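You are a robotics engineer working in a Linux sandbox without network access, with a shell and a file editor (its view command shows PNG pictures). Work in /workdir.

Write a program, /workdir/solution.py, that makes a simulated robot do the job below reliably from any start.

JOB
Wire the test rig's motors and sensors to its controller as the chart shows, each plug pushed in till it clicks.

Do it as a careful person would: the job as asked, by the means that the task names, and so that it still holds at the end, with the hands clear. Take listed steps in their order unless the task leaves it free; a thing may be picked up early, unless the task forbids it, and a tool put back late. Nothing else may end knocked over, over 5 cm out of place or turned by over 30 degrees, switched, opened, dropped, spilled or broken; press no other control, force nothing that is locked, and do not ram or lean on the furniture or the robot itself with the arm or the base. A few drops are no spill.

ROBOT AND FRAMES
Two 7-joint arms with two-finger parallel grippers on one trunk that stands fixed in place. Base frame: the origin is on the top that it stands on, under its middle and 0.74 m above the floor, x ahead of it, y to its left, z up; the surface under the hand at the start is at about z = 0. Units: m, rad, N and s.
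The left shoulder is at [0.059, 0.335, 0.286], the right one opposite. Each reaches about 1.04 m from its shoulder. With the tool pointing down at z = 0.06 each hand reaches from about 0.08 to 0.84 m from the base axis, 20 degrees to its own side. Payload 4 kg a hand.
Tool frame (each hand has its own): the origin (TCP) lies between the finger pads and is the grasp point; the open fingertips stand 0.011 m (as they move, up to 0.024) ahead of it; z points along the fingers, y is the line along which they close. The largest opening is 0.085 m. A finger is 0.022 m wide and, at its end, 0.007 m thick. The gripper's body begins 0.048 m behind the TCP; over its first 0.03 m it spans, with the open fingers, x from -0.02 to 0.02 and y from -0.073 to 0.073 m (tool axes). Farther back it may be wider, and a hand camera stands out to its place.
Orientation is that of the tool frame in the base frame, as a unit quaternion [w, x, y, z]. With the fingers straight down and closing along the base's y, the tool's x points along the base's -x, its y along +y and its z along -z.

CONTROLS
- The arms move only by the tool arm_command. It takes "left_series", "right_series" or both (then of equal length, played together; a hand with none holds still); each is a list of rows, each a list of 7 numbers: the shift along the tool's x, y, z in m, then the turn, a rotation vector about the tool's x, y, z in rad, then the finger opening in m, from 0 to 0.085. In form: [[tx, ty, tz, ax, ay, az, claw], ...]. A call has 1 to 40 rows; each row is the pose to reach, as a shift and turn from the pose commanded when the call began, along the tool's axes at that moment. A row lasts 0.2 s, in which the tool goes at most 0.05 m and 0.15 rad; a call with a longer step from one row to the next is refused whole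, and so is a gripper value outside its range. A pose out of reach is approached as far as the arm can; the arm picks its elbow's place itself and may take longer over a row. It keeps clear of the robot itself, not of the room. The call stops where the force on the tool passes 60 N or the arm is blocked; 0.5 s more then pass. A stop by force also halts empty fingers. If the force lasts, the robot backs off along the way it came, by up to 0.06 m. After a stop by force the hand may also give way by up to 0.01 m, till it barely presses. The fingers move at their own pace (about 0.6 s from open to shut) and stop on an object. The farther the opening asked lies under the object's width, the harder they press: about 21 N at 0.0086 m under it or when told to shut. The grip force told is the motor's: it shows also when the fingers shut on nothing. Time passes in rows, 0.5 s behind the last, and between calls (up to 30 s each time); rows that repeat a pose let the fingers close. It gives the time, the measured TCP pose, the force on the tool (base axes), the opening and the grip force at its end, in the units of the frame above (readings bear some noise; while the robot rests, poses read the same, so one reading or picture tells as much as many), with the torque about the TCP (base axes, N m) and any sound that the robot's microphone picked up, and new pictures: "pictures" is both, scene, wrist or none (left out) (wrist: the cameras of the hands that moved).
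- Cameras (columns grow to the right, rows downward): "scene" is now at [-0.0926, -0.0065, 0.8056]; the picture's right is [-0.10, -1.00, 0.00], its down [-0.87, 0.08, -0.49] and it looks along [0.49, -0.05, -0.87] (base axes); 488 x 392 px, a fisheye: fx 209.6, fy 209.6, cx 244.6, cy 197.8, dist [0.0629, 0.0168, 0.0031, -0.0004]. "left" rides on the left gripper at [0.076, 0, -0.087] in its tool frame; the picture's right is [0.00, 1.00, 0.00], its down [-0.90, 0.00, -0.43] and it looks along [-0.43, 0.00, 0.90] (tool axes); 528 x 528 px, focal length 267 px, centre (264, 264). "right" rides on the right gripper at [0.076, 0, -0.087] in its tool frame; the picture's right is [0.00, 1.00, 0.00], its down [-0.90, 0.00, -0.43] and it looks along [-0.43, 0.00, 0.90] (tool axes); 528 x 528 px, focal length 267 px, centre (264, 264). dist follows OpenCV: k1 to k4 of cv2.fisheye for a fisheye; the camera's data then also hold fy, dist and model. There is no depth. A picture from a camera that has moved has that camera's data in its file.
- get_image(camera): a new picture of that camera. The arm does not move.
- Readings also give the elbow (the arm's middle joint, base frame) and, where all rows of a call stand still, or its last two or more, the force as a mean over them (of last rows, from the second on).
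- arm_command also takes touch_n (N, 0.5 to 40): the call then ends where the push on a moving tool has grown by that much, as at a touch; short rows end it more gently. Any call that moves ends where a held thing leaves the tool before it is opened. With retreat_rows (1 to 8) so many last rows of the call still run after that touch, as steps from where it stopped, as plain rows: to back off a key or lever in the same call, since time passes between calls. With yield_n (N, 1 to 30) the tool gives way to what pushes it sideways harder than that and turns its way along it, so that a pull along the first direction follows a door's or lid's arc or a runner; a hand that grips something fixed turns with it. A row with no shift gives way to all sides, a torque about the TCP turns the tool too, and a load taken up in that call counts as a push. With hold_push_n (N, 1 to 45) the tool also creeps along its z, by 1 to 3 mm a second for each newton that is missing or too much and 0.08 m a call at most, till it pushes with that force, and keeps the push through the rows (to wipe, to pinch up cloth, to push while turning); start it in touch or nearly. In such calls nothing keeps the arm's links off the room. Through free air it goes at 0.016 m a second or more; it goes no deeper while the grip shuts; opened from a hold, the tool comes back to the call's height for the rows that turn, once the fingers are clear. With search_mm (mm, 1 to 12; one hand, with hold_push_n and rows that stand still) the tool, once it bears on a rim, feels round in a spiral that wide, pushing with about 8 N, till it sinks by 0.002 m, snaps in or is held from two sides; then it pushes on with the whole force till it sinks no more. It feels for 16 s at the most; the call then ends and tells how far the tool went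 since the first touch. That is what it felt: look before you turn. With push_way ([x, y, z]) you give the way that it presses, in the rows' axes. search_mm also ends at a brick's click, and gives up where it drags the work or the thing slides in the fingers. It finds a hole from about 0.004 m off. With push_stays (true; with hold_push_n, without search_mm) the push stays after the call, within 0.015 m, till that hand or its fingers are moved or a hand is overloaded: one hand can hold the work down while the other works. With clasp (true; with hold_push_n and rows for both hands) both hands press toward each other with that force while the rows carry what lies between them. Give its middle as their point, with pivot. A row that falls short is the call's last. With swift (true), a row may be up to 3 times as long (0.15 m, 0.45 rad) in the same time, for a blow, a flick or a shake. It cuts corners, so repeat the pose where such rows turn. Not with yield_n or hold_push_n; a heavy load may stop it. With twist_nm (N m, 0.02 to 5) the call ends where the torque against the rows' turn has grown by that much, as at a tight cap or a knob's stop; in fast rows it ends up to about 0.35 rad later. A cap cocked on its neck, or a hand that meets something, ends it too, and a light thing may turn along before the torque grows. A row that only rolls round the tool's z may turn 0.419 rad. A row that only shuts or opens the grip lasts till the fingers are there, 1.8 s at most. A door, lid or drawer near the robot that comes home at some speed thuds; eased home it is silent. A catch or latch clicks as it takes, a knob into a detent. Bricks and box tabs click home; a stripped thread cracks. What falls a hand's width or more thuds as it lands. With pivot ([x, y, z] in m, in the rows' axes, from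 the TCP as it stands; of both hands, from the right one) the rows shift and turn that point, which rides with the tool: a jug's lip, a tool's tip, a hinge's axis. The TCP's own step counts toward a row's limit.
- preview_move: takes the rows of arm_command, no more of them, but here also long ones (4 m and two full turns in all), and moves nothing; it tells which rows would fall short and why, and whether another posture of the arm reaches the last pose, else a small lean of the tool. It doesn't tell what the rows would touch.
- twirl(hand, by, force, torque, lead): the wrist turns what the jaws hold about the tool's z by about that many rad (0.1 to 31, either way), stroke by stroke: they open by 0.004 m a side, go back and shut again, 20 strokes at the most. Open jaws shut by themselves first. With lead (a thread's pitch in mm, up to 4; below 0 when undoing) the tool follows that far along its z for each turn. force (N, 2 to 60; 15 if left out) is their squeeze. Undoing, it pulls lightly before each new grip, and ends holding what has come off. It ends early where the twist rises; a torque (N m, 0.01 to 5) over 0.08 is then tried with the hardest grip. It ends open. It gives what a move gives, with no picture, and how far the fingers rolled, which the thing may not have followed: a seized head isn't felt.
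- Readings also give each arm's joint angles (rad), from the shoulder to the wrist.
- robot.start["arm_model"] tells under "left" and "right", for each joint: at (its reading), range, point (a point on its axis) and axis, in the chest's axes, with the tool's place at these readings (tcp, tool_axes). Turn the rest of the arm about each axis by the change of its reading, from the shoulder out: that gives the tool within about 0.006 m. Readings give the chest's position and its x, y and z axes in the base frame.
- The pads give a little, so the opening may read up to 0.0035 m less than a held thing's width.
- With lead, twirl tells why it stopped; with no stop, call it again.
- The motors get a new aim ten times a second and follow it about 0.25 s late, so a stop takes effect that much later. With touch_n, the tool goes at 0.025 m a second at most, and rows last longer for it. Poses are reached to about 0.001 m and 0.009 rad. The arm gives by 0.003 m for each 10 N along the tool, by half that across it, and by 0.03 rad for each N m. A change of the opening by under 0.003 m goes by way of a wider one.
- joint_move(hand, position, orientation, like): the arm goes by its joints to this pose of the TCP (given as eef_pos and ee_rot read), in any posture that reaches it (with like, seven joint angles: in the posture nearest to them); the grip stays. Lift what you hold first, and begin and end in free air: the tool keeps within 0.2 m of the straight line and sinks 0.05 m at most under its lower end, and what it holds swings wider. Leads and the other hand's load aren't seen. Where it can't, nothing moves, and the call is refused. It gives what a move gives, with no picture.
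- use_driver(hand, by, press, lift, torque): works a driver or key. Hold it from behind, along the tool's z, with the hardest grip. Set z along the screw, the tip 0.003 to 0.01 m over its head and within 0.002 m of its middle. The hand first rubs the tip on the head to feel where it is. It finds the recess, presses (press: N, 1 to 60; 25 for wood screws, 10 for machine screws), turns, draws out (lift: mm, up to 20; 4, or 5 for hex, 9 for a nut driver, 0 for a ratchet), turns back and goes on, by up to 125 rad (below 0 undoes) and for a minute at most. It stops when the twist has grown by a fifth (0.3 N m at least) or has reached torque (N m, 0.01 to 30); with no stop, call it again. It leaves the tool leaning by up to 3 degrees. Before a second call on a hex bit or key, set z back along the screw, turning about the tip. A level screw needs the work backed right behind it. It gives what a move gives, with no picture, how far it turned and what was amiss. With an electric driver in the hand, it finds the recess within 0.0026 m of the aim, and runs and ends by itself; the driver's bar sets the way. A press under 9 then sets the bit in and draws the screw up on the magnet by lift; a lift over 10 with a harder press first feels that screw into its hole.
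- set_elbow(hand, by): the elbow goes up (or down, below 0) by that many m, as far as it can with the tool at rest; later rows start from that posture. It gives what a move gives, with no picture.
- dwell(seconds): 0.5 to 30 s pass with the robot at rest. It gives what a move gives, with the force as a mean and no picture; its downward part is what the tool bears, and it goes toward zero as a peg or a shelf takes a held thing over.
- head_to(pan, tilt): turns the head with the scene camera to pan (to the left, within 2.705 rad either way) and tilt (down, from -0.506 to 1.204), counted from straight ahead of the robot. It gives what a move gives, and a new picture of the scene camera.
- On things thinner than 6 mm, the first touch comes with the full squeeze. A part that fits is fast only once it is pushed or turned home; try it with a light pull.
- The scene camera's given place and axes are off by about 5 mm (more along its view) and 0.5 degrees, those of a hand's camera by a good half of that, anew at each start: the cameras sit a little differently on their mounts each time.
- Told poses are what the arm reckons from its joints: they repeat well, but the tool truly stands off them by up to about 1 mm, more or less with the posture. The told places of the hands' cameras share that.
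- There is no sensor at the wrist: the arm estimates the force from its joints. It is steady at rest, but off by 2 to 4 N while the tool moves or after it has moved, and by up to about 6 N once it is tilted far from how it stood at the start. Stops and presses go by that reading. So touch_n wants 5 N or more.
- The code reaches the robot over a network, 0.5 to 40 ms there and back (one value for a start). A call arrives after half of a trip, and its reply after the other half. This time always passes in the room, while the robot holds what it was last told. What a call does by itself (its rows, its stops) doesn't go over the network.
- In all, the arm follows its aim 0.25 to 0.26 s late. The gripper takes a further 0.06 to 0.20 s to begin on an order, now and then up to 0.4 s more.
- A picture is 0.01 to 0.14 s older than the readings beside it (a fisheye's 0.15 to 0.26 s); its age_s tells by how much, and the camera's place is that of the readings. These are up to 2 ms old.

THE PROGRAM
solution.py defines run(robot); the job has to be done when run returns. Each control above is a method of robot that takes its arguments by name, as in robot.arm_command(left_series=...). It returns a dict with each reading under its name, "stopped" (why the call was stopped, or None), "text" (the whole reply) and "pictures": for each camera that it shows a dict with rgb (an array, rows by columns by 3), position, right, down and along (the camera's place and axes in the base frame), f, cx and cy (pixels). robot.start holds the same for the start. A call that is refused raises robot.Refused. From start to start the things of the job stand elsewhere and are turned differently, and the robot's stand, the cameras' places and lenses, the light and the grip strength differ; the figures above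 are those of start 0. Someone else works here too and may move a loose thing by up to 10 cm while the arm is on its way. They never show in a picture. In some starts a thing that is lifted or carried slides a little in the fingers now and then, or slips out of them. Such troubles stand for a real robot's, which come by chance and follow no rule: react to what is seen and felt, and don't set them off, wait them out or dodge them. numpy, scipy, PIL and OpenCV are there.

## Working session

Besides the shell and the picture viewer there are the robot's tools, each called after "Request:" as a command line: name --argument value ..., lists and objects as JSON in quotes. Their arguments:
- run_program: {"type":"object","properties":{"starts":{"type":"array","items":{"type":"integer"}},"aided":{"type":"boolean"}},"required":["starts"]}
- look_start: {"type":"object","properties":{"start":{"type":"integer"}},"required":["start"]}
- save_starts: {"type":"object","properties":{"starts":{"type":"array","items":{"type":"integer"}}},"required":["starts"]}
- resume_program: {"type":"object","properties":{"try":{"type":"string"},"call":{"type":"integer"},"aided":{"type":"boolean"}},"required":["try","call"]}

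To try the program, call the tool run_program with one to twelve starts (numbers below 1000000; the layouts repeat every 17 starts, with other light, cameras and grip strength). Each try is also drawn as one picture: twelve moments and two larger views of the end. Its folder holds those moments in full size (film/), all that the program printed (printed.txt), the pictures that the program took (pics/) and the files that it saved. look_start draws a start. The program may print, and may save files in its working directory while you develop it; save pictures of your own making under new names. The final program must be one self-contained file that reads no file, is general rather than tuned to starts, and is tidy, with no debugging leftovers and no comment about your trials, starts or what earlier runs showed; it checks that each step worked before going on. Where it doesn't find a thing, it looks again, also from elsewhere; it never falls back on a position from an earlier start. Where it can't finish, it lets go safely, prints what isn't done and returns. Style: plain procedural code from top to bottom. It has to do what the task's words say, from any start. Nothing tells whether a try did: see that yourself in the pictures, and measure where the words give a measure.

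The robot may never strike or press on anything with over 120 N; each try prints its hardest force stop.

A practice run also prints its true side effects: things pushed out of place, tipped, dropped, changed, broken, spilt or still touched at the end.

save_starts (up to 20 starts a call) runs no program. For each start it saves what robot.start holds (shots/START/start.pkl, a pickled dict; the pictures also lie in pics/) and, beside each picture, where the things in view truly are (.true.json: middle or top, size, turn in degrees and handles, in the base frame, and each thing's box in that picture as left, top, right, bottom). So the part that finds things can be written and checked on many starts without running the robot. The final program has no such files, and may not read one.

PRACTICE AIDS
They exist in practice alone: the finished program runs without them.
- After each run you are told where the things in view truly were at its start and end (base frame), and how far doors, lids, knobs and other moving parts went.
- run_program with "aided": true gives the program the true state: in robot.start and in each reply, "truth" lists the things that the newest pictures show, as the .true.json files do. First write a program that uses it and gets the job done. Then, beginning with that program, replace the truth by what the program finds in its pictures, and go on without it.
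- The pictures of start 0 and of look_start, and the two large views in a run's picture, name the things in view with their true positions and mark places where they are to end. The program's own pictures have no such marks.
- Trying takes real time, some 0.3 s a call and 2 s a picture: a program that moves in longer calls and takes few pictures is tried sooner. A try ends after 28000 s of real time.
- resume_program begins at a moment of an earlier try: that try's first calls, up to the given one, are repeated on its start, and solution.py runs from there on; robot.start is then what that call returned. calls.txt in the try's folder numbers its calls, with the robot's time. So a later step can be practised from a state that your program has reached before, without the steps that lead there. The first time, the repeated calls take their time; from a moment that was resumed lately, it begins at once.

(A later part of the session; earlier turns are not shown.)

```bash
cd /workdir && cat src/c_rig.py src/d_leads.py
```

```text
# ---------------------------------------------------------------- the rig and the chart

def rig_point(ahead, left, z):
    """A point given from the middle of the rig's front face."""
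    rig = state["rig"]
    return rig["middle"] + ahead * heading(rig["yaw"]) + left * leftward(rig["yaw"]) + z * UP


def rig_coordinates(points):
    rig = state["rig"]
    offset = np.asarray(points) - rig["middle"]
    return offset @ heading(rig["yaw"]), offset @ leftward(rig["yaw"]), offset[..., 2]


def hidden_by_rig(view, points):
    hidden = np.zeros(points.shape[:-1], bool)
    for z in (0.0, 0.03, RIG_HEIGHT):
        ahead, left, _ = rig_coordinates(at_height(view, points, z))
        hidden |= (ahead > -0.003) & (ahead < 0.25) & (abs(left) < RIG_LENGTH / 2)
    return hidden


def find_board(view):
    """Middle and yaw of the front edge of the rig's wooden board, or None."""
    cell = 0.002
    xs, ys = np.arange(0.15, 0.62, cell), np.arange(-0.6, 0.6, cell) + view["position"][1]
    colours, seen = sample(view, grid(0.004 * UP, heading(0), xs, leftward(0), ys))
    warmth = np.log((colours[..., 0] + 8) / (colours[..., 2] + 8))
    wood = np.clip((warmth - np.median(warmth[seen]) - 0.08) / 0.2, 0, 1) * seen
    wood = cv2.GaussianBlur(wood.astype(np.float32), (0, 0), 0.7)
    columns = np.arange(len(ys))
    best = (0.0, None, None)
    for slope in np.arange(-0.4, 0.4, 0.004):
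        rows = np.arange(len(xs))[:, None] + slope * (columns - len(ys) / 2)
        level = cv2.remap(wood, np.tile(columns, (len(xs), 1)).astype(np.float32), rows.astype(np.float32),
                          cv2.INTER_LINEAR)
        totals = level.sum(1)
        rise = totals[5:] - 2 * totals[2:-3] - totals[1:-4] - totals[:-5]
        if rise.max() > best[0]:
            best = (rise.max(), slope, rise.argmax() + 5, level)
    if best[0] * cell < 0.1 * RIG_LENGTH:
        return None
    _, slope, at, level = best
    along = np.flatnonzero(median_filter(level[at - 2:at + 3].max(0), 3) > 0.4)
    along = along[abs(along - np.median(along)) * cell < 0.8 * RIG_LENGTH]
    ends = along[[0, -1]]
    if abs(np.ptp(ends) * cell * np.hypot(1, slope) - RIG_LENGTH) > 0.04:
        return None
    x = xs[0] + cell * (at - 3 + slope * (ends.mean() - len(ys) / 2))
    return {"middle": np.array([x, ys[0] + cell * ends.mean(), 0.0]), "yaw": -np.arctan(slope)}


def face_patch(view, left, half, low, high, cell=0.0005):
    """The rig's front as seen square on, rows from the top down and columns from the left."""
    heights, lefts = np.arange(high, low, -cell), left + np.arange(half, -half, -cell)
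    points = grid(rig_point(0, 0, 0), UP, heights, leftward(state["rig"]["yaw"]), lefts)
    return (*sample(view, points), points)


def box_mean(image, width, height, right=0, down=0):
    return np.roll(cv2.blur(image, (width, height)), (-down, -right), (0, 1))


def socket_response(colours):
    """How much each cell of a face patch looks like the middle of a socket: a dark oblong in an even band."""
    light = np.log(colours.mean(2) + 4)
    inside = box_mean(light, 25, 17)
    quarters = np.max([box_mean(light, 7, 5, dx, dy) for dx in (-6, 0, 6) for dy in (-3, 3)], 0)
    sides = np.array([box_mean(light, 5, 13, -17), box_mean(light, 5, 13, 17),
                      box_mean(light, 21, 5, 0, -13), box_mean(light, 21, 5, 0, 13)])
    return sides.mean(0) - inside, sides.min(0) - quarters - 0.5 * abs(sides[0] - sides[1])


def see_sockets(view):
    """The empty sockets in a picture, each with the colour of its stripe and the label over it."""
    colours, seen, points = face_patch(view, rig_coordinates(view["position"])[1], 0.17, 0.005, 0.065)
    contrast, solid = socket_response(colours)
    whole = box_mean(seen.astype(np.float32), 61, 41) > 0.99
    peaks = (contrast == maximum_filter(contrast, 31)) & (solid > 0.15) & whole
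    found = []
    for point in points[peaks & (abs(points[..., 2] - SOCKET_Z) < 0.013)]:
        found.append({"at": at_height(view, point, SOCKET_Z), "view": view})
    return found


def glyph(ink):
    """The biggest mark in a patch, brought to one size."""
    count, labels, stats, _ = cv2.connectedComponentsWithStats((ink > (ink.max() + np.median(ink)) / 2).astype(np.uint8))
    if count < 2:
        return np.zeros(400)
    mark = 1 + stats[1:, 4].argmax()
    x, y, w, h = stats[mark, :4]
    shape = cv2.resize((labels == mark)[y:y + h, x:x + w].astype(np.float32), (20, 20), interpolation=cv2.INTER_AREA)
    shape = cv2.GaussianBlur(shape, (0, 0), 1.0).ravel()
    shape -= shape.mean()
    return shape / (np.linalg.norm(shape) + 1e-9)


def hue_of(colour, white):
    """A colour's place in the colour circle, its length being the saturation."""
    r, g, b = np.moveaxis(colour / white, -1, 0)
    return np.stack([r - (g + b) / 2, 0.866 * (g - b)], -1) / (np.maximum(np.maximum(r, g), b)[..., None] + 1e-6)


def read_sockets(views):
    """Set the rig's place from close pictures, and list its sockets from left to right."""
    found = [socket for view in views for socket in see_sockets(view)]
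    if len(found) < 4:
        return []
    ahead, left, _ = rig_coordinates(np.array([socket["at"] for socket in found]))
    lines = [np.polyfit(left[[i, j]], ahead[[i, j]], 1) for i in range(len(left)) for j in range(len(left))
             if left[i] - left[j] > 0.1] or [np.array([0.0, np.median(ahead)])]
    in_line = max((abs(np.polyval(line, left) - ahead) < 0.003 for line in lines), key=np.sum)
    slope, shift = np.polyfit(left[in_line], ahead[in_line], 1)
    state["rig"] = {"middle": rig_point(shift, 0, 0), "yaw": state["rig"]["yaw"] - np.arctan(slope)}
    sockets = []
    for socket in sorted((s for s, good in zip(found, in_line) if good),
                         key=lambda s: np.linalg.norm(s["at"] - s["view"]["position"])):
        left = rig_coordinates(socket["at"])[1]
        if any(abs(left - known["left"]) < 0.015 for known in sockets):
            continue
        label = face_patch(socket["view"], left, 0.013, 0.0505, 0.0705)[0]
        stripe = face_patch(socket["view"], left, 0.013, 0.044, 0.054)[0].mean(1)
        hues = hue_of(stripe, np.percentile(label, 75, (0, 1)))
        sockets.append({"left": left, "hue": hues[np.linalg.norm(hues, axis=1).argmax()],
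                        "glyph": glyph(-label.mean(2))})
    return sorted(sockets, key=lambda socket: -socket["left"])


def read_chart(view):
    """The chart's rows from the top down: the port's mark on a dark tile, and the colour it leads to."""
    image = np.ascontiguousarray(view["rgb"][int(view["tip_row"]) + 8::-1, ::-1])
    light = image.mean(2)
    paper = np.median(image[light > np.percentile(light, 70)], 0)
    hues = hue_of(cv2.GaussianBlur(image, (0, 0), 0.8), paper)
    vivid = (np.linalg.norm(hues, axis=2) > 0.4) & (image.max(2) > 0.2 * paper.max())
    inked = ((light < 0.55 * paper.mean()) & ~vivid).astype(np.uint8)
    outlines = cv2.findContours(inked, cv2.RETR_EXTERNAL, cv2.CHAIN_APPROX_SIMPLE)[0]
    blocks = []
    for mask in (vivid.astype(np.uint8), cv2.drawContours(inked, outlines, -1, 1, -1)):
        mask = cv2.morphologyEx(mask, cv2.MORPH_OPEN, np.ones((9, 9), np.uint8))
        _, _, stats, middles = cv2.connectedComponentsWithStats(mask)
        blocks.append([(m, s[2], s[3]) for s, m in zip(stats[1:], middles[1:]) if s[4] > 0.7 * s[2] * s[3]])
    rows = []
    for (x, y), width, height in blocks[0]:
        tiles = [(abs(m[1] - y), *m, w, h) for m, w, h in blocks[1] if 2 * width < x - m[0] < 7 * width
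                 and w > 1.3 * h and 0.7 < h / height < 1.4 and abs(m[1] - y) < 0.6 * height]
        if tiles and 0.6 < width / height < 1.7:
            rows.append({"hue": hues[int(y) - 2:int(y) + 3, int(x) - 2:int(x) + 3].mean((0, 1)), "tile": min(tiles)[1:]})
    rows.sort(key=lambda entry: entry["tile"][1])
    if len(rows) < 2:
        return []
    lean = np.polyfit([entry["tile"][1] for entry in rows], [entry["tile"][0] for entry in rows], 1)[0]
    for entry in rows:
        x, y, w, h = entry.pop("tile")
        down, right = np.meshgrid(np.linspace(-0.41, 0.41, 48) * h, np.linspace(-0.3, 0.3, 48) * w, indexing="ij")
        entry["glyph"] = glyph(map_coordinates(light, [y + down, x + right + lean * down], order=1))
    return rows


def pair_up(sockets, chart):
    """The (device, port) sockets that the chart's rows join, or [] if chart and rig don't agree."""
    devices = [socket for socket in sockets if np.linalg.norm(socket["hue"]) > 0.38]
    ports = [socket for socket in sockets if np.linalg.norm(socket["hue"]) <= 0.38]
    if not chart or len(devices) != len(chart) or len(ports) != len(chart):
        return []
    apart = np.array([[abs(np.angle(complex(*entry["hue"]) / complex(*device["hue"]))) for device in devices]
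                      for entry in chart])
    alike = np.array([[entry["glyph"] @ port["glyph"] for port in ports] for entry in chart])
    rows, by_colour = linear_sum_assignment(apart ** 2)
    _, by_mark = linear_sum_assignment(-alike - 0.1 * np.eye(len(chart)))
    if apart[rows, by_colour].max() > 0.5:
        return []
    return [(devices[d], ports[p]) for d, p in zip(by_colour, by_mark)]


# ---------------------------------------------------------------- plugs and cables

def read_map(patch, layer, points, beyond=0.0):
    """Values of a table map's layer where the camera sees these points."""
    offset = at_height(patch["view"], points, patch["points"][0, 0, 2]) - patch["points"][0, 0]
    cells = np.stack([offset @ heading(patch["yaw"]), offset @ leftward(patch["yaw"])]) / patch["cell"]
    image = patch[layer] if isinstance(layer, str) else layer
    return map_coordinates(image.astype(np.float32, copy=False), cells, order=1, cval=beyond)


def beside(plug, ahead, left=0.0, z=None):
    """Points given from a plug's middle, along its nose and to its left."""
    points = plug["at"] + np.multiply.outer(ahead, heading(plug["yaw"])) + np.multiply.outer(left, leftward(plug["yaw"]))
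    return points if z is None else points * [1, 1, 0] + np.multiply.outer(z, UP)


def paleness(patch):
    """How much each cell looks like a plug's body, which is lighter and bluer than the table."""
    pale = 0.65 * np.clip(patch["blue"] / 0.12, -0.2, 1) + 0.35 * np.clip((patch["light"] - 1) / 0.2, 0, 1)
    return (pale * (1 - patch["dark"])).astype(np.float32)


def fit_plug(patch, pale, plug):
    """Sharpen a plug's place and yaw by its body's outline and its black boot."""
    sight = (plug["at"] - patch["view"]["position"]) / (patch["view"]["position"][2] - plug["at"][2])
    slant = sight @ heading(plug["yaw"])
    boot = min(BOOT_RADIUS * slant, BODY[2] / 2 * slant) - BODY[0] / 2
    width = BODY[1] / 2 + BODY[2] / 2 * abs(sight @ leftward(plug["yaw"]))
    rim = max(0.001, patch["cell"])
    marks = []
    for side in (-1, 1):
        for along in np.linspace(-0.007, 0.009, 5):
            marks += [(along, side * (width - rim), 1, 0), (along, side * (width + rim), -1, 0)]
        marks += [(boot + rim, side * 0.001, 0, -2), (boot - rim, side * 0.001, 0, 2), (boot + 0.004, side * 0.003, 1, -1)]
        for along in np.linspace(-0.004, -0.014, 5):
            marks += [(boot + along, side * 0.0008, 0, 0.6), (boot + along, side * 0.0045, 0, -0.3)]
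    ahead, left, by_pale, by_dark = np.array(marks).T
    best = np.array([*plug["at"][:2], plug["yaw"]])
    for step, turn, n in ((0.0012, 0.06, 5), (0.0003, 0.015, 3)):
        trials = best + (np.indices([2 * n + 1] * 3).reshape(3, -1).T - n) * [step, step, turn]
        cos, sin = np.cos(trials[:, 2:]), np.sin(trials[:, 2:])
        points = np.stack([trials[:, :1] + ahead * cos - left * sin, trials[:, 1:2] + ahead * sin + left * cos,
                           np.full((len(trials), len(marks)), plug["at"][2])], -1)
        best = trials[(read_map(patch, pale, points) @ by_pale + read_map(patch, "dark", points) @ by_dark).argmax()]
    return dict(plug, at=np.array([best[0], best[1], plug["at"][2]]), yaw=wrap(best[2]))


def find_plugs(patch):
    """The plugs that lie on a patch of the table: middle of the body, yaw of the nose, and how sure each is."""
    pale, cell = paleness(patch), patch["cell"]
    reach = int(0.026 / cell)
    rows, columns = np.mgrid[-reach:reach + 1, -reach:reach + 1] * cell
    turns = np.arange(0, 2 * np.pi, np.pi / 16)
    scores = []
    for turn in turns:
        ahead, left = rows * np.cos(turn) + columns * np.sin(turn), abs(columns * np.cos(turn) - rows * np.sin(turn))
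        body = (abs(ahead) < 0.011) & (left < 0.0065)
        round_it = (left > 0.0105) & (left < 0.0155) & (abs(ahead) < 0.012) | (abs(ahead + 0.02) < 0.003) & (left < 0.009)
        boot = (abs(ahead + 0.02) < 0.005) & (left < 0.002)
        bodily = cv2.filter2D(pale, -1, (body / body.sum() - round_it / round_it.sum()).astype(np.float32))
        booted = cv2.filter2D(patch["dark"].astype(np.float32), -1, (boot / boot.sum()).astype(np.float32))
        scores.append(np.clip(bodily, 0, 1) * np.sqrt(np.clip(booted, 0, 1)))
    score, turn = np.max(scores, 0) * patch["open"], turns[np.argmax(scores, 0)]
    plugs = []
    for i, j in sorted(np.argwhere((score == maximum_filter(score, 5)) & (score > 0.45)), key=lambda c: -score[tuple(c)]):
        plug = {"at": patch["points"][i, j], "yaw": wrap(turn[i, j] + patch["yaw"]), "sure": float(score[i, j])}
        if all(np.linalg.norm(plug["at"] - known["at"]) > 0.0135 for known in plugs):
            plugs.append(fit_plug(patch, pale, plug))
    return plugs


def cable_height(start_z, s):
    """Height of a cable s m on from a boot at start_z."""
    droop = 0.04 + 3.0 * max(start_z - BODY[2] / 2, 0.0)
    return 0.0025 + (start_z - 0.0025) * (1 + np.cos(np.pi * min(s / droop, 1.0))) / 2


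def cable_layer(patch, plugs):
    """Where a cable may run: dark lines, and beneath the plugs."""
    dark = patch["dark"].astype(np.float32)
    wide = cv2.morphologyEx(dark, cv2.MORPH_OPEN, np.ones([int(0.016 / patch["cell"])] * 2, np.uint8))
    layer = cv2.GaussianBlur(dark - 0.6 * wide, (0, 0), 0.0009 / patch["cell"])
    crest = patch["open"] & (layer > 0.3) & (layer > 0.85 * maximum_filter(layer, 3))
    layer = np.clip(layer / (np.percentile(layer[crest], 15) if crest.any() else 1), 0, 1)
    for plug in plugs:
        offset = patch["points"] - at_height(patch["view"], beside(plug, 0.005), patch["points"][0, 0, 2])
        under = (abs(offset @ heading(plug["yaw"])) < 0.021) & (abs(offset @ leftward(plug["yaw"])) < 0.011)
        layer[under] = np.maximum(layer[under], 0.6)
    return layer


def trace(patch, layer, start, ends):
    """Follow the cable from a plug's boot. For each end: the cost of the best way there, and that way."""
    step, boot = 0.005, -BODY[0] / 2 - BOOT
    bends = np.array([-0.36, -0.24, -0.14, -0.065, 0, 0.065, 0.14, 0.24, 0.36])
    at, yaw = np.tile(beside(start, boot), (3, 1)), start["yaw"] + np.pi + np.array([-0.15, 0.0, 0.15])
    cost, history = np.zeros(3), []
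    best = [(NO_WAY, None)] * len(ends)
    for count in range(1, int((CABLE + 0.05) / step)):
        parents = np.repeat(np.arange(len(at)), len(bends))
        bend = np.tile(bends, len(at))
        z = cable_height(start["at"][2], count * step)
        yaw = yaw[parents] + bend
        run = np.sqrt(step ** 2 - (z - at[0, 2]) ** 2)
        at = np.stack([at[parents, 0] + run * np.cos(yaw), at[parents, 1] + run * np.sin(yaw), np.full(len(yaw), z)], 1)
        cost = cost[parents] + 1.2 * (1 - read_map(patch, layer, at)) ** 2 + (bend / 0.55) ** 2
        order = np.argsort(cost)
        order = order[cost[order] < cost[order[0]] + 7]
        cells = np.round(at[order, :2] / 0.0015) @ [1e6, 1e3] + np.round(wrap(yaw[order]) / 0.1)
        keep = order[np.sort(np.unique(cells, return_index=True)[1])[:1500]]
        at, yaw, cost = at[keep], yaw[keep], cost[keep]
        history.append((at, parents[keep]))
        if count * step < CABLE - 0.05:
            continue
        for k, end in enumerate(ends):
            miss = at_height(patch["view"], at, end["at"][2]) - beside(end, boot)
            ahead, left = miss @ heading(end["yaw"]), miss @ leftward(end["yaw"])
            spread = 0.009 + 0.2 * (start["at"][2] + end["at"][2] - BODY[2])
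            total = (cost + (left / 0.004) ** 2 + (ahead / 0.008) ** 2 + (wrap(yaw - end["yaw"]) / 0.5) ** 2
                     + 0.5 * ((count * step - ahead - CABLE) / spread) ** 2)
            if total.min() < best[k][0]:
                index, way = total.argmin(), []
                for points, before in history[::-1]:
                    way.append(points[index])
                    index = before[index]
                best[k] = (total.min(), np.array(way[::-1]))
    return best


def matchings(indices):
    """All ways to put these in pairs; with an odd count, one stays single."""
    if len(indices) < 2:
        return [[]]
    ways = matchings(indices[1:]) if len(indices) % 2 else []
    for other in indices[1:]:
        rest = [index for index in indices[1:] if index != other]
        ways += [[(indices[0], other)] + more for more in matchings(rest)]
    return ways
```

```bash
cd /workdir && cat src/e_plan.py
```

```text
# ---------------------------------------------------------------- what the hands can do

def seat(socket, short=0.0):
    """A plug's place in a socket, or so many m short of it."""
    return {"at": rig_point(-BODY[0] / 2 - short, socket["left"], SOCKET_Z), "yaw": state["rig"]["yaw"]}


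def grasp_pose(thing, pitch, roll=0.0):
    """The hand's pose for taking a plug, or a spot of cable, from the table."""
    axes = tool(thing["yaw"], pitch, roll)
    if thing.get("cable"):
        tips = beside(thing, 0.0, 0.0, 0.0006 + 0.011 * abs(np.sin(pitch)))
    else:
        low = max(0.0038, 0.0012 + (PICK_GAP / 2 + 0.007) * abs(np.sin(roll)))
        tips = beside(thing, -0.004, 0.0, low + 0.011 * abs(np.sin(pitch)))
    return tips - TIP * axes[:, 2], axes


def carrying_pose(plug, pitch):
    """The hand's pose when the plug that it took from the table is at this place."""
    position, axes = grasp_pose(plug, pitch)
    return position + (plug["at"][2] - BODY[2] / 2) * UP, axes


def box_distance(coordinates, low, high):
    outside = np.maximum(np.array(low) - coordinates, coordinates - np.array(high))
    return np.linalg.norm(np.maximum(outside, 0), axis=-1).min()


def within_reach(hand, position, axes):
    """Whether an arm reaches a pose, with room between the hand and the robot's own mast and arms."""
    wrist = position - WRIST * axes[:, 2]
    yaw = wrap(np.arctan2(axes[1, 1], axes[0, 1]) - np.pi / 2 + SIDE[hand] * 1.3)
    if not 0.26 < np.linalg.norm(wrist - state["shoulder"][hand]) < 0.718 or abs(yaw) > 2.2:
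        return False
    points = position + np.vstack([HAND_OUTLINE, WRIST_OUTLINE]) @ axes.T
    posts = [(np.zeros(3), 0.06)] + [(shoulder, 0.065) for shoulder in state["shoulder"].values()]
    return all(np.linalg.norm((points - post)[:, :2], axis=1).min() > radius for post, radius in posts)


def clear_of_rig(position, axes):
    """Whether the hand has room beside the rig and the plugs in it, and stays over the work area."""
    points = np.stack(rig_coordinates(position + HAND_OUTLINE @ axes.T), 1)
    end = RIG_LENGTH / 2
    boxes = [((0, -end, 0), (0.3, end, RIG_HEIGHT)), ((0.015, -end, 0), (0.3, end, 0.088))]
    boxes += [((-0.036, socket["left"] - 0.009, 0), (0, socket["left"] + 0.009, SOCKET_Z + 0.008))
              for socket in state["sockets"] if socket["filled"]]
    return abs(points[:, 1]).max() < 0.49 and min(box_distance(points, *box) for box in boxes) > 0.004


def can_take(hand, thing, pitch, roll=0.0):
    position, axes = grasp_pose(thing, pitch, roll)
    return (clear_of_rig(position, axes) and within_reach(hand, position, axes)
            and within_reach(hand, position + 0.08 * UP, axes))


def can_insert(hand, socket, pitch):
    return pitch >= 0 and all(within_reach(hand, *carrying_pose(seat(socket, short), pitch))
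                              for short in (-0.004, STAND_OFF))


def direct_grips(plug, socket):
    """The (hand, pitch) with which one hand can take a plug and push it into a socket."""
    return [(hand, pitch) for pitch in PITCHES for hand in HANDS
            if can_insert(hand, socket, pitch) and can_take(hand, plug, pitch)]


def crowding(patch, plugs, thing):
    """What lies in the fingers' way round a plug or a spot of cable: 0 for nothing, 1 or more if it is blocked."""
    middle, inner, outer = (0.0, 0.005, 0.017) if thing.get("cable") else (-0.004, 0.0105, 0.021)
    ahead, left = np.meshgrid(middle + np.linspace(-0.013, 0.013, 14), np.linspace(inner, outer, 8))
    under_fingers = beside(thing, np.vstack([ahead, ahead]), np.vstack([left, -left]), 0.003)
    cables = (read_map(patch, "dark", under_fingers) > 0.6).mean()
    blocked = 0.0
    for other in plugs:
        offset = beside(other, *np.meshgrid(np.linspace(-0.02, 0.024, 12), [-0.007, 0, 0.007])) - thing["at"]
        near = (abs(offset @ heading(thing["yaw"]) - middle) < 0.013) & (abs(offset @ leftward(thing["yaw"])) < outer + 0.004)
        if near.any() and np.linalg.norm(other["at"] - thing["at"]) > 0.004:
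            blocked = 1.0
    if thing.get("cable"):
        return blocked + 25 * cables
    top = beside(thing, *np.meshgrid(np.linspace(-0.009, 0.010, 14), np.linspace(-0.005, 0.005, 8)), BODY[2])
    return blocked + min(2 * cables, 0.4) + min(12 * (read_map(patch, "dark", top) > 0.4).mean(), 1.0)


def free_room(scene, plug, way):
    """For each cell of the table, the distance to the nearest thing other than this lead."""
    patch = scene["patch"]
    taken = ((patch["dark"] > 0.5) | (cv2.blur(paleness(patch), (3, 3)) > 0.45) | ~patch["open"]).astype(np.uint8)
    own = [(beside(plug, ahead), 0.011) for ahead in (-0.012, 0.0, 0.012, 0.02)]
    for point, radius in own + [(point, 0.0045) for point in way[:40]]:
        offset = at_height(patch["view"], point, patch["points"][0, 0, 2]) - patch["points"][0, 0]
        cell = [int(round(offset @ axis / patch["cell"])) for axis in (leftward(patch["yaw"]), heading(patch["yaw"]))]
        cv2.circle(taken, cell, int(round(radius / patch["cell"])), 0, -1)
    return cv2.distanceTransform(1 - taken, cv2.DIST_L2, 5) * patch["cell"]


def moved_along(thing, plug, spot):
    """Where a thing that rides with a plug gets to when the plug goes to a spot."""
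    turn = wrap(spot["yaw"] - plug["yaw"])
    offset = Rotation.from_euler("z", turn).apply(thing["at"] - plug["at"])
    return dict(thing, at=spot["at"] + offset, yaw=wrap(thing["yaw"] + turn))


def clear_spot(scene, task, hand, held, pitch):
    """A free place to lay a plug, from which a hand can take it to its socket."""
    plug, way = task["plug"], task["way"]
    room = free_room(scene, plug, way)
    anchor = way[min(len(way) - 1, 30 + int(np.linalg.norm(held["at"] - plug["at"]) / 0.007))]
    slack = np.linalg.norm(plug["at"] - anchor)
    spots = []
    for offset in (np.indices((21, 21)).reshape(2, -1).T - 10) * 0.018:
        at = plug["at"] + [*offset, 0.0]
        spot = {"at": at, "yaw": np.arctan2(*(at - anchor)[1::-1])}
        tethered = task["anchor"] and np.linalg.norm(at - seat(task["anchor"], 0.07)["at"]) > 0.34
        if tethered or np.linalg.norm(offset) < 0.035 or abs(wrap(spot["yaw"] - plug["yaw"])) > 1.3:
            continue
        free = read_map(scene["patch"], room, beside(spot, np.linspace(-0.025, 0.02, 5))).min()
        spots.append((2.0 * np.linalg.norm(offset) + 3.0 * max(0, slack - np.linalg.norm(at - anchor))
                      + 40 * max(0, 0.035 - free) + 15 * max(0, rig_coordinates(at)[0] + 0.11), spot))
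    for _, spot in sorted(spots, key=lambda entry: entry[0]):
        margins = [dict(spot, at=spot["at"] + 0.015 * heading(turn)) for turn in np.arange(4) * np.pi / 2]
        if can_take(hand, moved_along(held, plug, spot), pitch) and all(direct_grips(m, task["socket"]) for m in margins):
            return spot
    return None


def options(scene, task):
    """Ways to get on with a task: push its plug in, or first shift it by its body or by its cable."""
    plug, way = task["plug"], task["way"]
    found = []
    crowded = crowding(scene["patch"], scene["plugs"], plug)
    if not task["doubtful"]:
        for hand, pitch in direct_grips(plug, task["socket"]):
            found.append((crowded + abs(pitch - PITCHES[0]), "insert", plug, hand, pitch, 0.0))
    for hand in HANDS:
        leans = sorted(((pitch, roll) for pitch in PITCHES + (-0.15, -0.3) for roll in (0, 0.17, -0.17, 0.33, -0.33)),
                       key=lambda lean: abs(lean[0] - PITCHES[0]) + abs(lean[1]))
        for pitch, roll in [lean for lean in leans if can_take(hand, plug, *lean)][:2]:
            found.append((0.45 + crowded + 0.5 * abs(pitch - PITCHES[0]) + 0.5 * abs(roll), "shift", plug, hand, pitch, roll))
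    for k in range(5, min(len(way) - 3, 45), 2):
        spot = {"at": way[k] * [1, 1, 0] + 0.002 * UP, "yaw": np.arctan2(*(way[k - 3] - way[k + 3])[1::-1]), "cable": True}
        crowded = crowding(scene["patch"], scene["plugs"], spot)
        for hand in HANDS:
            if crowded < 1 and can_take(hand, spot, 0.0):
                found.append((0.75 + 0.008 * k + crowded, "shift", spot, hand, 0.0, 0.0))
    plans = []
    for cost, action, held, hand, pitch, roll in found:
        cost += sum(0.35 for at, tried in state["failures"] if tried == action and np.linalg.norm(at - held["at"]) < 0.015)
        plans.append(dict(task, cost=task["cost"] + cost, action=action, held=held, hand=hand, pitch=pitch, roll=roll))
    return plans


# ---------------------------------------------------------------- which plug goes where

def survey_table(hand):
    """Look down on the table till all loose plugs show."""
    scenes = []
    for ahead, left, z in ((-0.135, 0, 0.35), (-0.12, 0, 0.47), (-0.135, 0.15, 0.37), (-0.135, -0.15, 0.37)):
        position = rig_point(ahead, left, z)
        position[0] = max(position[0], 0.19)
        bring(hand, position, tool(), OPEN)
        view = look(hand)
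        patch = table_map(view, rig_point(-0.14, 0, 0), (0.23, 0.52), 0.0015, BODY[2] / 2)
        for socket in state["sockets"]:
            socket["filled"] = socket["filled"] and holds_plug(view, socket)
        filled = [seat(socket)["at"] for socket in state["sockets"] if socket["filled"]]
        plugs = [plug for plug in find_plugs(patch)
                 if all(np.linalg.norm(at_height(view, plug["at"], SOCKET_Z) - at) > 0.014 for at in filled)]
        loose = len(state["sockets"]) - len(filled)
        scenes.append({"patch": patch, "plugs": plugs[:loose]})
        if len(plugs) >= loose:
            break
    return max(scenes, key=lambda scene: len(scene["plugs"]))


def holds_plug(view, socket):
    """Whether a plug's pale body and black boot stand in front of a socket."""
    plug, offsets = seat(socket), np.linspace(-0.003, 0.003, 5)
    body = sample(view, beside(plug, *np.meshgrid(2 * offsets, offsets), SOCKET_Z + BODY[2] / 2))[0].mean(2)
    boot = sample(view, beside(plug, *np.meshgrid(offsets - 0.018, 1.5 * offsets)))[0].mean(2)
    return bool(boot.min(0).mean() < 0.62 * np.median(body))


def straight_way(plug):
    return beside(plug, -BODY[0] / 2 - BOOT - 0.005 * np.arange(1, 10))


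def list_tasks(scene):
    """What could be done next: the free end of a half-wired lead, else the first end of any loose lead."""
    patch, plugs = scene["patch"], scene["plugs"]
    layer = cable_layer(patch, plugs)
    ways = [trace(patch, layer, plug, plugs) for plug in plugs]
    costs = np.array([[cost for cost, _ in each] for each in ways]).reshape(len(plugs), len(plugs))
    costs = (costs + costs.T) / 2

    def best_matching(indices):
        return min((sum(costs[pair] for pair in pairs), pairs) for pairs in matchings(indices))

    tasks = []
    for pair in state["pairs"]:
        if pair[0]["filled"] != pair[1]["filled"] and plugs:
            anchor, socket = pair if pair[0]["filled"] else pair[::-1]
            from_socket = trace(patch, layer, seat(anchor), plugs)
            totals = np.array([from_socket[k][0] + 0.5 * best_matching([i for i in range(len(plugs)) if i != k])[0]
                               + 3.0 * any(np.linalg.norm(plug["at"] - at) < 0.008 for at in state["lay_before"])
                               for k, plug in enumerate(plugs)])
            k = totals.argmin()
            way = straight_way(plugs[k]) if from_socket[k][1] is None else from_socket[k][1][::-1]
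            doubtful = np.sum(totals < totals[k] + 2.0) > 1 and state["doubts"] < 2
            tasks.append({"plug": plugs[k], "way": way, "socket": socket, "anchor": anchor, "doubtful": doubtful,
                          "cost": 0.0, "totals": totals})
    if tasks:
        return tasks
    waiting = [pair for pair in state["pairs"] if not pair[0]["filled"] and not pair[1]["filled"]]
    partners = dict(best_matching(list(range(len(plugs))))[1])
    partners.update({b: a for a, b in partners.items()})
    for side in (1, -1):
        on_side = [pair for pair in waiting if side * (pair[0]["left"] - pair[1]["left"]) > 0]
        if not on_side:
            continue
        pair = max(on_side, key=lambda sockets: side * sockets[1]["left"])
        for k, plug in enumerate(plugs):
            way = ways[k][partners[k]][1] if k in partners else None
            far_end = beside(plug, -CABLE) if way is None else way[-1]
            way = straight_way(plug) if way is None else way
            toward = np.sign(rig_coordinates(plug["at"])[1] - rig_coordinates(far_end)[1])
            socket = max(pair, key=lambda each: toward * each["left"])
            pushed = max(0.0, 0.33 - np.linalg.norm(far_end - seat(socket, 0.05)["at"]))
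            nearest = max(rig_coordinates(point)[0] for point in (plug["at"], far_end, *way))
            behind = rig_coordinates(far_end)[0] > -0.015
            tasks.append({"plug": plug, "way": way, "socket": socket, "anchor": None, "doubtful": False,
                          "cost": 4 * pushed + 18 * min(-nearest, 0.09) + 2 * -nearest + 1.5 * behind})
    return tasks
```

```bash
cd /workdir && cat src/f_skills.py; cat src/dev.py; cat build.sh; cat tmp/lg.py; cat rec.py; cat tmp/t1.py
```

```text
# ---------------------------------------------------------------- handling

def park_pose(hand):
    return np.array([0.55, 0.24 * SIDE[hand], 0.58]), tool(0.0, 0.7)


def rise(hand, z):
    position, axes = pose(hand)
    return [(position + (z - position[2]) * UP, axes)] if position[2] < z else []


def park(hand):
    if np.linalg.norm(pose(hand)[0] - park_pose(hand)[0]) > 0.02:
        move(hand, rise(hand, 0.17) + [(np.array([0.36, 0.05 * SIDE[hand], 0.36]), tool(0.0, 0.2)), park_pose(hand)])


def bring(hand, position, axes, grip=None):
    """Take an empty hand to a pose by way of the free air over the table, the other hand out of the way."""
    park(OTHER[hand])
    path = rise(hand, 0.17) if np.linalg.norm((pose(hand)[0] - position)[:2]) > 0.04 else []
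    if path and grip == OPEN:
        move(hand, path)
        path = []
    if position[2] < 0.17 and (path or pose(hand)[0][2] > 0.165):
        path.append((position + (0.17 - position[2]) * UP, axes))
    return move(hand, path + [(position, axes)], grip=grip, rest=1)


def would_reach(hand, poses):
    start = pose(hand)
    try:
        reply = state["robot"].preview_move(**{hand + "_series": [row(hand, start, *each) for each in poses]})
    except state["robot"].Refused:
        return False
    return "fall short" not in reply["text"]


def choose_plan(scene, tasks):
    plans = sorted((plan for task in tasks for plan in options(scene, task)), key=lambda plan: plan["cost"])
    for plan in plans[:25]:
        hand, held, pitch = plan["hand"], plan["held"], plan["pitch"]
        if plan["action"] == "insert":
            ends = [carrying_pose(seat(plan["socket"], short), pitch) for short in (STAND_OFF, -0.004)]
        else:
            plan["spot"] = clear_spot(scene, plan, hand, held, pitch)
            if plan["spot"] is None:
                continue
            ends = [grasp_pose(moved_along(held, plan["plug"], plan["spot"]), pitch)]
        position, axes = grasp_pose(held, pitch, plan["roll"])
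        above = (position + 0.09 * UP, axes)
        park(OTHER[hand])
        if would_reach(hand, [above, (position, axes), above, (ends[0][0] + 0.06 * UP, ends[0][1])] + ends):
            return plan
    return None


def look_closely(hand, thing, pitch, roll):
    """Hover over a plug or a spot of cable and find it anew; None if it has gone or is hemmed in."""
    position, axes = grasp_pose(thing, pitch, roll)
    if not bring(hand, position + 0.065 * UP + 0.012 * heading(thing["yaw"]), axes,
                 CABLE_GAP if thing.get("cable") else PICK_GAP):
        return None
    patch = table_map(look(hand), beside(thing, -0.03), (0.09, 0.09), 0.0008, BODY[2] / 2, thing["yaw"])
    plugs = find_plugs(patch)
    if thing.get("cable"):
        along, across = np.linspace(-0.012, 0.012, 9), np.linspace(-0.0012, 0.0012, 3)
        trials = [dict(thing, at=beside(thing, 0.0, left), yaw=thing["yaw"] + turn)
                  for left in np.arange(-0.006, 0.0061, 0.0005) for turn in np.arange(-0.3, 0.31, 0.06)]
        darkness = [read_map(patch, 1 - patch["light"], beside(trial, *np.meshgrid(along, across))).mean() for trial in trials]
        found = trials[int(np.argmax(darkness))] if max(darkness) > 0.35 else None
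    else:
        found = min((plug for plug in plugs if np.linalg.norm(plug["at"] - thing["at"]) < 0.011
                     and abs(wrap(plug["yaw"] - thing["yaw"])) < 0.35),
                    key=lambda plug: np.linalg.norm(plug["at"] - thing["at"]), default=None)
    if found is None or (crowding(patch, plugs, found) >= 1 and state["stuck"] < 4):
        return None
    return found


def let_go(hand, opening=PICK_GAP):
    set_grip(hand, opening)
    position, axes = pose(hand)
    move(hand, [(position + 0.02 * UP, axes)], step=0.01)
    move(hand, rise(hand, 0.12), step=0.03)


def take(hand, thing, pitch, roll):
    """Close the fingers on a plug or a spot of cable. Give it as last seen, or None if it isn't held."""
    thing = look_closely(hand, thing, pitch, roll)
    if thing is None:
        return None
    position, axes = grasp_pose(thing, pitch, roll)
    move(hand, [(position + 0.05 * UP, axes), (position + 0.018 * UP, axes)], step=0.015)
    settle(hand, position + 0.018 * UP, axes, 0.0008)
    if not move(hand, [(position, axes)], step=0.005, touch_n=9) and pose(hand)[0][2] > position[2] + 0.0015:
        move(hand, rise(hand, 0.12), step=0.02)
        return None
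    set_grip(hand, 0.0)
    low, high = (0.0005, 0.0045) if thing.get("cable") else (0.011, 0.0162)
    if not low < gap(hand) < high:
        let_go(hand, CABLE_GAP if thing.get("cable") else PICK_GAP)
        return None
    return thing


def boot_in_hand(hand, view, hold):
    """How far the start of the held plug's boot shows ahead of where it should, along the plug."""
    position, axes = pose(hand)
    ahead = np.arange(-0.012, 0.012, 0.0002)
    start = position + axes @ hold["middle"] + axes @ (hold["top"] * BOOT_RADIUS - hold["nose"] * BODY[0] / 2)
    points = grid(start, axes @ hold["nose"], ahead, axes[:, 1], np.linspace(-0.001, 0.001, 5))
    light = np.log(sample(view, points)[0].mean((1, 2)) + 10)
    sums = np.concatenate([[0], np.cumsum(light)])
    rise_at = sums[20:] - 2 * sums[10:-10] + sums[:-20]
    return ahead[9 + rise_at.argmax()] + 0.0001


def hold_of(hand, plug):
    """Where a plug that has just been gripped on the table sits in the hand, in the tool's axes."""
    position, axes = pose(hand)
    nose, top = axes.T @ heading(plug["yaw"]) * [1, 0, 1], axes.T @ UP * [1, 0, 1]
    hold = {"middle": axes.T @ (plug["at"] - position) * [1, 0, 1],
            "nose": nose / np.linalg.norm(nose), "top": top / np.linalg.norm(top)}
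    hold["middle"] = hold["middle"] + boot_in_hand(hand, look(hand), hold) * hold["nose"]
    return hold


def holding_pose(hold, plug):
    """The hand's pose that brings the held plug to this place."""
    axes = np.stack([heading(plug["yaw"]), leftward(plug["yaw"]), UP], 1) @ np.array([hold["nose"], [0, 1, 0], hold["top"]])
    return plug["at"] - axes @ hold["middle"], axes


def lift_path(hand, thing, z):
    """Up from the table and a little back along the cable; from beside the rig, first out in front of it."""
    position, axes = pose(hand)
    ahead = rig_coordinates(thing["at"])[0]
    out = max(0.0, ahead + 0.085) * -heading(state["rig"]["yaw"])
    path = [(position + 0.006 * UP, axes)]
    if ahead > -0.025:
        path.append((position + 0.018 * UP + out, axes))
    return path + [(position + out + (z - thing["at"][2]) * UP - 0.015 * heading(thing["yaw"]), axes)]


def shift(plan):
    """Take a plug by its body or its cable and lay it on a clear spot."""
    hand, pitch = plan["hand"], plan["pitch"]
    held = take(hand, plan["held"], pitch, plan["roll"])
    if held is None:
        return False
    position, axes = grasp_pose(moved_along(plan["held"], plan["plug"], plan["spot"]), pitch)
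    z = 0.02 if held.get("cable") else 0.04
    path = lift_path(hand, held, z) + [(position + z * UP, axes)]
    carried = move(hand, path, step=0.012)
    if carried:
        move(hand, [(position + 0.002 * UP, axes)], step=0.005, touch_n=8)
    let_go(hand, CABLE_GAP if held.get("cable") else PICK_GAP)
    return carried


def lay_down(hand, hold, plug):
    """Put the held plug back on the table, in front of the rig."""
    position, axes = holding_pose(hold, plug)
    move(hand, [(pose(hand)[0] - 0.02 * heading(state["rig"]["yaw"]), pose(hand)[1])], step=0.01)
    move(hand, rise(hand, 0.10) + [(position + 0.07 * UP, axes), (position + 0.025 * UP, axes)], step=0.02)
    move(hand, [(position + 0.002 * UP, axes)], step=0.005, touch_n=8)
    let_go(hand)


def socket_ahead(view, socket):
    """The middle of the socket that shows between the fingers, or None."""
    colours, _, points = face_patch(view, socket["left"], 0.022, SOCKET_Z - 0.02, SOCKET_Z + 0.02)
    contrast, solid = socket_response(colours)
    offset = points - rig_point(0, socket["left"], SOCKET_Z)
    near = (abs(offset @ leftward(state["rig"]["yaw"])) < 0.007) & (abs(offset[..., 2]) < 0.007)
    best = np.unravel_index(np.argmax(np.where(near, contrast, -1)), contrast.shape)
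    return at_height(view, points[best], SOCKET_Z) if solid[best] > 0.0 else None


def clicked():
    return "snap" in state["last"]["text"] or "click" in state["last"]["text"]


def push_in(hand, hold, home):
    """Push the held plug home, feeling for the socket if it meets the rim. Tell whether it clicked."""
    position, axes = holding_pose(hold, home)
    way = heading(home["yaw"])
    move(hand, [(position - (NOSE + 0.005) * way, axes)], step=0.005)
    settle(hand, position - (NOSE + 0.005) * way, axes)
    move(hand, [(position + 0.006 * way, axes)], step=0.002, touch_n=14)
    if not clicked():
        state["last"] = state["robot"].arm_command(
            **{hand + "_series": [row(hand, pose(hand), *pose(hand))] * 3}, hold_push_n=15, search_mm=4,
            push_way=[float(v) for v in hold["nose"]])
    return clicked()


def insert(plan):
    """Take a plug from the table and push it into its socket till it clicks."""
    hand, socket = plan["hand"], plan["socket"]
    plug = take(hand, plan["plug"], plan["pitch"], 0.0)
    if plug is None:
        return False
    hold = hold_of(hand, plug)
    position, axes = holding_pose(hold, seat(socket, STAND_OFF))
    path = lift_path(hand, plug, CARRY_Z) + [(position + (CARRY_Z - SOCKET_Z) * UP, axes), (position, axes)]
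    if not move(hand, path, step=0.02, rest=1) or gap(hand) < 0.011:
        let_go(hand)
        return False
    view = look(hand)
    slid = boot_in_hand(hand, view, hold)
    mouth = socket_ahead(view, socket)
    log("slid", slid, "mouth", None if mouth is None else np.array(rig_coordinates(mouth)) - [0, socket["left"], 0])
    if mouth is not None and abs(slid) < 0.004:
        home = {"at": mouth - BODY[0] / 2 * heading(state["rig"]["yaw"]), "yaw": state["rig"]["yaw"]}
        socket["filled"] = push_in(hand, hold, home)
        log("end", socket["filled"], pose(hand)[0] - holding_pose(hold, home)[0], np.array(state["last"][hand + "_ft_force"]))
    if socket["filled"]:
        let_go(hand, RELEASE_GAP)
    else:
        lay_down(hand, hold, plug)
    return socket["filled"]


# ---------------------------------------------------------------- the job

def ready_hands():
    """Turn both wrists over, so that they can swing to either end of a lead, and find each camera's mount."""
    for hand in sorted(HANDS, key=lambda each: -SIDE[each] * pose(each)[0][1]):
        move(hand, [(np.array([0.42, 0.24 * SIDE[hand], 0.42]), tool())], grip=OPEN)
    for hand in HANDS:
        views = [look(hand)]
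        for x, y, z, like in ((0.45, 0.22, 0.42, -0.8), (0.45, 0.22, 0.42, None), (0.38, 0.12, 0.45, -0.8),
                              (0.50, 0.30, 0.50, -0.8), (0.38, 0.12, 0.45, None), (0.50, 0.30, 0.50, None)):
            q = state["last"][hand + "_joint angles"]
            posture = [0.0, 0.3, like, 1.3] if like else q[:4]
            try:
                swing(hand, [x, y * SIDE[hand], z], tool(), [*posture, -2.9, -1.6, -0.5])
                break
            except state["robot"].Refused:
                continue
        move(hand, [park_pose(hand)], rest=1)
        state["mount"][hand] = find_mount(views + [look(hand)])


def view_from(position, axes):
    """A picture from a pose, by the hand that reaches it best."""
    for hand in sorted(HANDS, key=lambda each: SIDE[each] * position[1]):
        if within_reach(hand, position, axes):
            bring(hand, position, axes, OPEN)
            return [look(hand)]
    return []


def find_rig():
    for x, y, z in ((0.21, 0.02, 0.42), (0.21, 0.15, 0.46), (0.21, -0.15, 0.46), (0.30, 0.0, 0.50)):
        for view in view_from(np.array([x, y, z]), tool()):
            state["rig"] = find_board(view)
            if state["rig"]:
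                return True
    return False


def read_job():
    """Find the rig's sockets and pair them as the chart shows, looking from more places till both agree."""
    chart, views = [], []
    for lefts, ahead, pitch in (((0.18, 0.0, -0.18), 0.12, 0.5), ((0.24, 0.08, -0.08, -0.24), 0.10, 0.65),
                                ((0.13, -0.13), 0.16, 0.4)):
        if not find_rig():
            continue
        yaw = state["rig"]["yaw"]
        for view in view_from(rig_point(ahead, 0, 0.36), tool(yaw, pitch)):
            chart = max(read_chart(view), chart, key=len)
        for left in lefts:
            views += view_from(rig_point(-0.05, left, 0.13), tool(yaw, 0.35))
        state["sockets"] = [dict(socket, filled=False) for socket in read_sockets(views)]
        state["pairs"] = pair_up(state["sockets"], chart)
        if state["pairs"]:
            return True
    return False


def working_hand():
    return min(HANDS, key=lambda hand: pose(hand)[0][2])


def wire():
    for _ in range(45):
        scene = survey_table(working_hand())
        if all(socket["filled"] for socket in state["sockets"]) or state["stuck"] > 8:
            return
        plan = choose_plan(scene, list_tasks(scene))
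        if plan is None:
            state["stuck"] += 3
            continue
        log("PLAN", plan["action"], plan["hand"], plan["held"], "pitch", plan["pitch"], plan["roll"], "socket", plan["socket"]["left"], "cost", plan["cost"], plan.get("totals"), plan.get("spot"))
        if plan["anchor"] is None:
            state["lay_before"], state["doubts"] = [plug["at"] for plug in scene["plugs"]], 0
        state["doubts"] += plan["doubtful"]
        worked = insert(plan) if plan["action"] == "insert" else shift(plan)
        state["stuck"] = 0 if worked and plan["action"] == "insert" else state["stuck"] + 1
        if not worked:
            state["failures"].append((plan["held"]["at"], plan["action"]))


def run(robot):
    chest = np.array(robot.start["chest position"], float)
    state.clear()
    state.update(robot=robot, last=robot.start, grip={hand: OPEN for hand in HANDS}, mount={hand: CAMERA for hand in HANDS},
                 shoulder={hand: chest + [0.06, 0.333 * SIDE[hand], 0.0] for hand in HANDS},
                 sockets=[], pairs=[], failures=[], lay_before=[], doubts=0, stuck=0)
    ready_hands()
    if not read_job():
        print("Not done: the rig's sockets and the chart could not be read.")
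    else:
        wire()
    for hand in HANDS:
        park(hand)
    print([socket["filled"] for socket in state["sockets"]])

# ======================= development harness (not part of the final program)
import pickle as _pk, time as _tm, traceback as _tb, sys as _sys
_REC = []
_LOG = []
def _strip(r):
    o = {k: v for k, v in r.items() if k != 'pictures'}
    o['pictures'] = {c: {k: v for k, v in p.items() if k != 'rgb'} for c, p in (r.get('pictures') or {}).items()}
    return o
class _Proxy:
    def __init__(s, robot):
        s._r = robot; s.start = robot.start; s.Refused = robot.Refused
        _REC.append(('start', {}, _strip(robot.start)))
    def __getattr__(s, name):
        f = getattr(s._r, name)
        def call(**kw):
            try: r = f(**kw)
            except s._r.Refused as e:
                _REC.append((name, kw, {'refused': str(e)})); _LOG.append('#%d REFUSED %s %s' % (len(_REC) - 1, name, e)); raise
            _REC.append((name, kw, _strip(r)))
            std = ('clock', 'left_', 'right_', 'chest', 'head pan', 'left joints allow', 'right joints allow', 'picture', 'truth')
            ex = [l for l in r['text'].split('\n') if l and not l.startswith(std)]
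            if name != 'get_image' and (ex or r.get('stopped')): _LOG.append('#%d %s stopped=%s | %s' % (len(_REC) - 1, name, r.get('stopped'), ' | '.join(ex)[:300]))
            return r
        return call
def _fmt(v):
    if isinstance(v, np.ndarray): return np.array2string(v, precision=4, suppress_small=True, max_line_width=400).replace('\n', '') if v.size < 10 else 'arr%s' % (v.shape,)
    if isinstance(v, (float, np.floating)): return '%.4f' % v
    if isinstance(v, dict): return 'pic' if 'rgb' in v else '{' + ' '.join('%s:%s' % (k, _fmt(x)) for k, x in v.items()) + '}'
    if isinstance(v, (list, tuple)): return '[' + ', '.join(_fmt(x) for x in v[:12]) + ']'
    return str(v)
def log(*a):
    _LOG.append('#%d t%.0f ' % (len(_REC) - 1, state.get('last', {}).get('clock', 0)) + ' '.join(_fmt(x) for x in a))
def _watch(name):
    f = globals()[name]
    def g(*a, **k):
        r = f(*a, **k); log(name, _fmt(list(a))[:160], '->', _fmt(r)[:700]); return r
    globals()[name] = g
for _n in globals().get('_WATCH', ()):
    if _n in globals(): _watch(_n)
_run = run
def run(robot):
    t0 = _tm.time()
    try: _run(_Proxy(robot))
    except Exception:
        _LOG.append(_tb.format_exc()); print(_tb.format_exc()[-600:])
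    log('real time', _tm.time() - t0, 'cpu', _tm.process_time())
    _pk.dump(_REC, open('rec.pkl', 'wb')); open('log.txt', 'w').write('\n'.join(_LOG) + '\n')
#!/bin/bash
cd /workdir
cat src/a_motion.py src/b_camera.py src/c_rig.py src/d_leads.py src/e_plan.py src/f_skills.py > main.py
(cat main.py; echo "_WATCH=('take','would_reach','find_board','find_mount','let_go','push_in','look_closely')"; cat src/dev.py; [ -n "$1" ] && cat "$1") > solution.py
python -c "import solution"
import sys,re; sys.path.insert(0,'/workdir')
from rec import *
run=sys.argv[1]; a=int(sys.argv[2]) if len(sys.argv)>2 else 0; b=int(sys.argv[3]) if len(sys.argv)>3 else 9999
R=load(run,False); L=[]
last=None
for i,(n,kw,r) in enumerate(R):
    for t in r.get('truth') or []:
        if t['name']=='test rig':
            c=(t['centre'][0],t['centre'][1],t['yaw'])
            if last is None or abs(c[0]-last[0])+abs(c[1]-last[1])>0.0015: L.append((i,'#%d RIG %s'%(i,c))); last=c
for l in open(glob.glob(f'/workdir/runs/{run}')[0]+'/log.txt'):
    l=l.rstrip(); m=re.match(r'#(\d+)',l)
    if not m: L.append((9998,l)); continue
    if re.search('would_reach|look_closely|let_go|push_in|find_|every row is in reach|take .*-> {',l): continue
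    l=re.sub(r'take \[.*->','take',l)
    for x,y in (('{at:',''),('arm_command ',''),('stopped=None | ',''),(' None None',''),('the force on the tool changed by as much as was asked; the commanded pose now lies on the row\'s line, as far along as the tool got','TOUCH'),('it sank and bears again, or is held from two sides; the commanded pose is now the measured one','SANK'),('stopped=stopped in ',''),('tool went since the first touch','went')): l=l.replace(x,y)
    l=re.sub(r'\| stopped in row.*','',l); l=re.sub(r' sure:[0-9.]*}','',l); l=re.sub(r'(\.\d\d\d)\d',r'\1',l) if 'PLAN' in l else l; l=re.sub(r'  +',' ',l)
    l=re.sub(r'(\d\d?\.\d)\d\d(?=[ \]].*(None|\[.*yaw))',r'\1',l) if 0 else l
    L.append((int(m.group(1)),l[:200]))
for i,l in sorted(L,key=lambda x:x[0]):
    if a<=i<=b: print(l)
import pickle,glob,cv2,numpy as np,json,re
from scipy.spatial.transform import Rotation
np.set_printoptions(precision=4,suppress=True,linewidth=220)
def load(run,rgb=True):
    d=glob.glob(f'/workdir/runs/{run}')[0]
    R=pickle.load(open(d+'/rec.pkl','rb'))
    files={c:sorted(glob.glob(f'{d}/pics/*_{c}.png'),key=lambda f:int(f.split('/')[-1].split('_')[0])) for c in ('left','right','scene')}
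    n=dict(left=0,right=0,scene=0)
    for name,kw,r in R:
        for c,p in r.get('pictures',{}).items():
            p['file']=files[c][n[c]]; n[c]+=1
            if rgb: p['rgb']=cv2.imread(p['file'])[...,::-1].copy()
    return R
def shots(run):
    """(index, hand, picture, last reading, truth)"""
    out=[];last=None
    for i,(name,kw,r) in enumerate(load(run)):
        if 'left_eef_pos' in r: last=r
        for c,p in r.get('pictures',{}).items():
            if c!='scene': out.append((i,c,p,last,r.get('truth')))
    return out
def pose(r,h):
    w,x,y,z=r[h+'_ee_rot']; return np.array(r[h+'_eef_pos']),Rotation.from_quat([x,y,z,w]).as_matrix()
def save(f,im):
    im=np.clip(im,0,255).astype(np.uint8); cv2.imwrite(f,im[...,::-1] if im.ndim==3 else im)
import sys; sys.path.insert(0,'/workdir')
import rec
from rec import np,cv2,save
G={}
def build(parts,extra=''):
    exec(''.join(open(f'/workdir/src/{p}.py').read() for p in parts)+extra,G); return G
class Fake:
    def __init__(s,h,p): s.h=h;s.p=p
    def get_image(s,camera): return {'pictures':{camera:s.p}}
def mk(shot):
    i,h,p,r,t=shot
    G['state'].update(robot=Fake(h,p),last=r); G['state'].setdefault('mount',dict(left=G['CAMERA'],right=G['CAMERA']))
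    v=G['look'](h); v['truth']=t; v['hand']=h; v['i']=i; v['gap']=r[h+'_finger_gap']; return v
def views(run):
    S=rec.shots(run); G['state']['mount']=dict(left=G['CAMERA'],right=G['CAMERA'])
    V=[mk(s) for s in S]
    for h in ('left','right'):
        G['state']['mount'][h]=G['find_mount']([v for v in V if v['hand']==h and v['gap']>0.083][:4])
    return [mk(s) for s in S]
```

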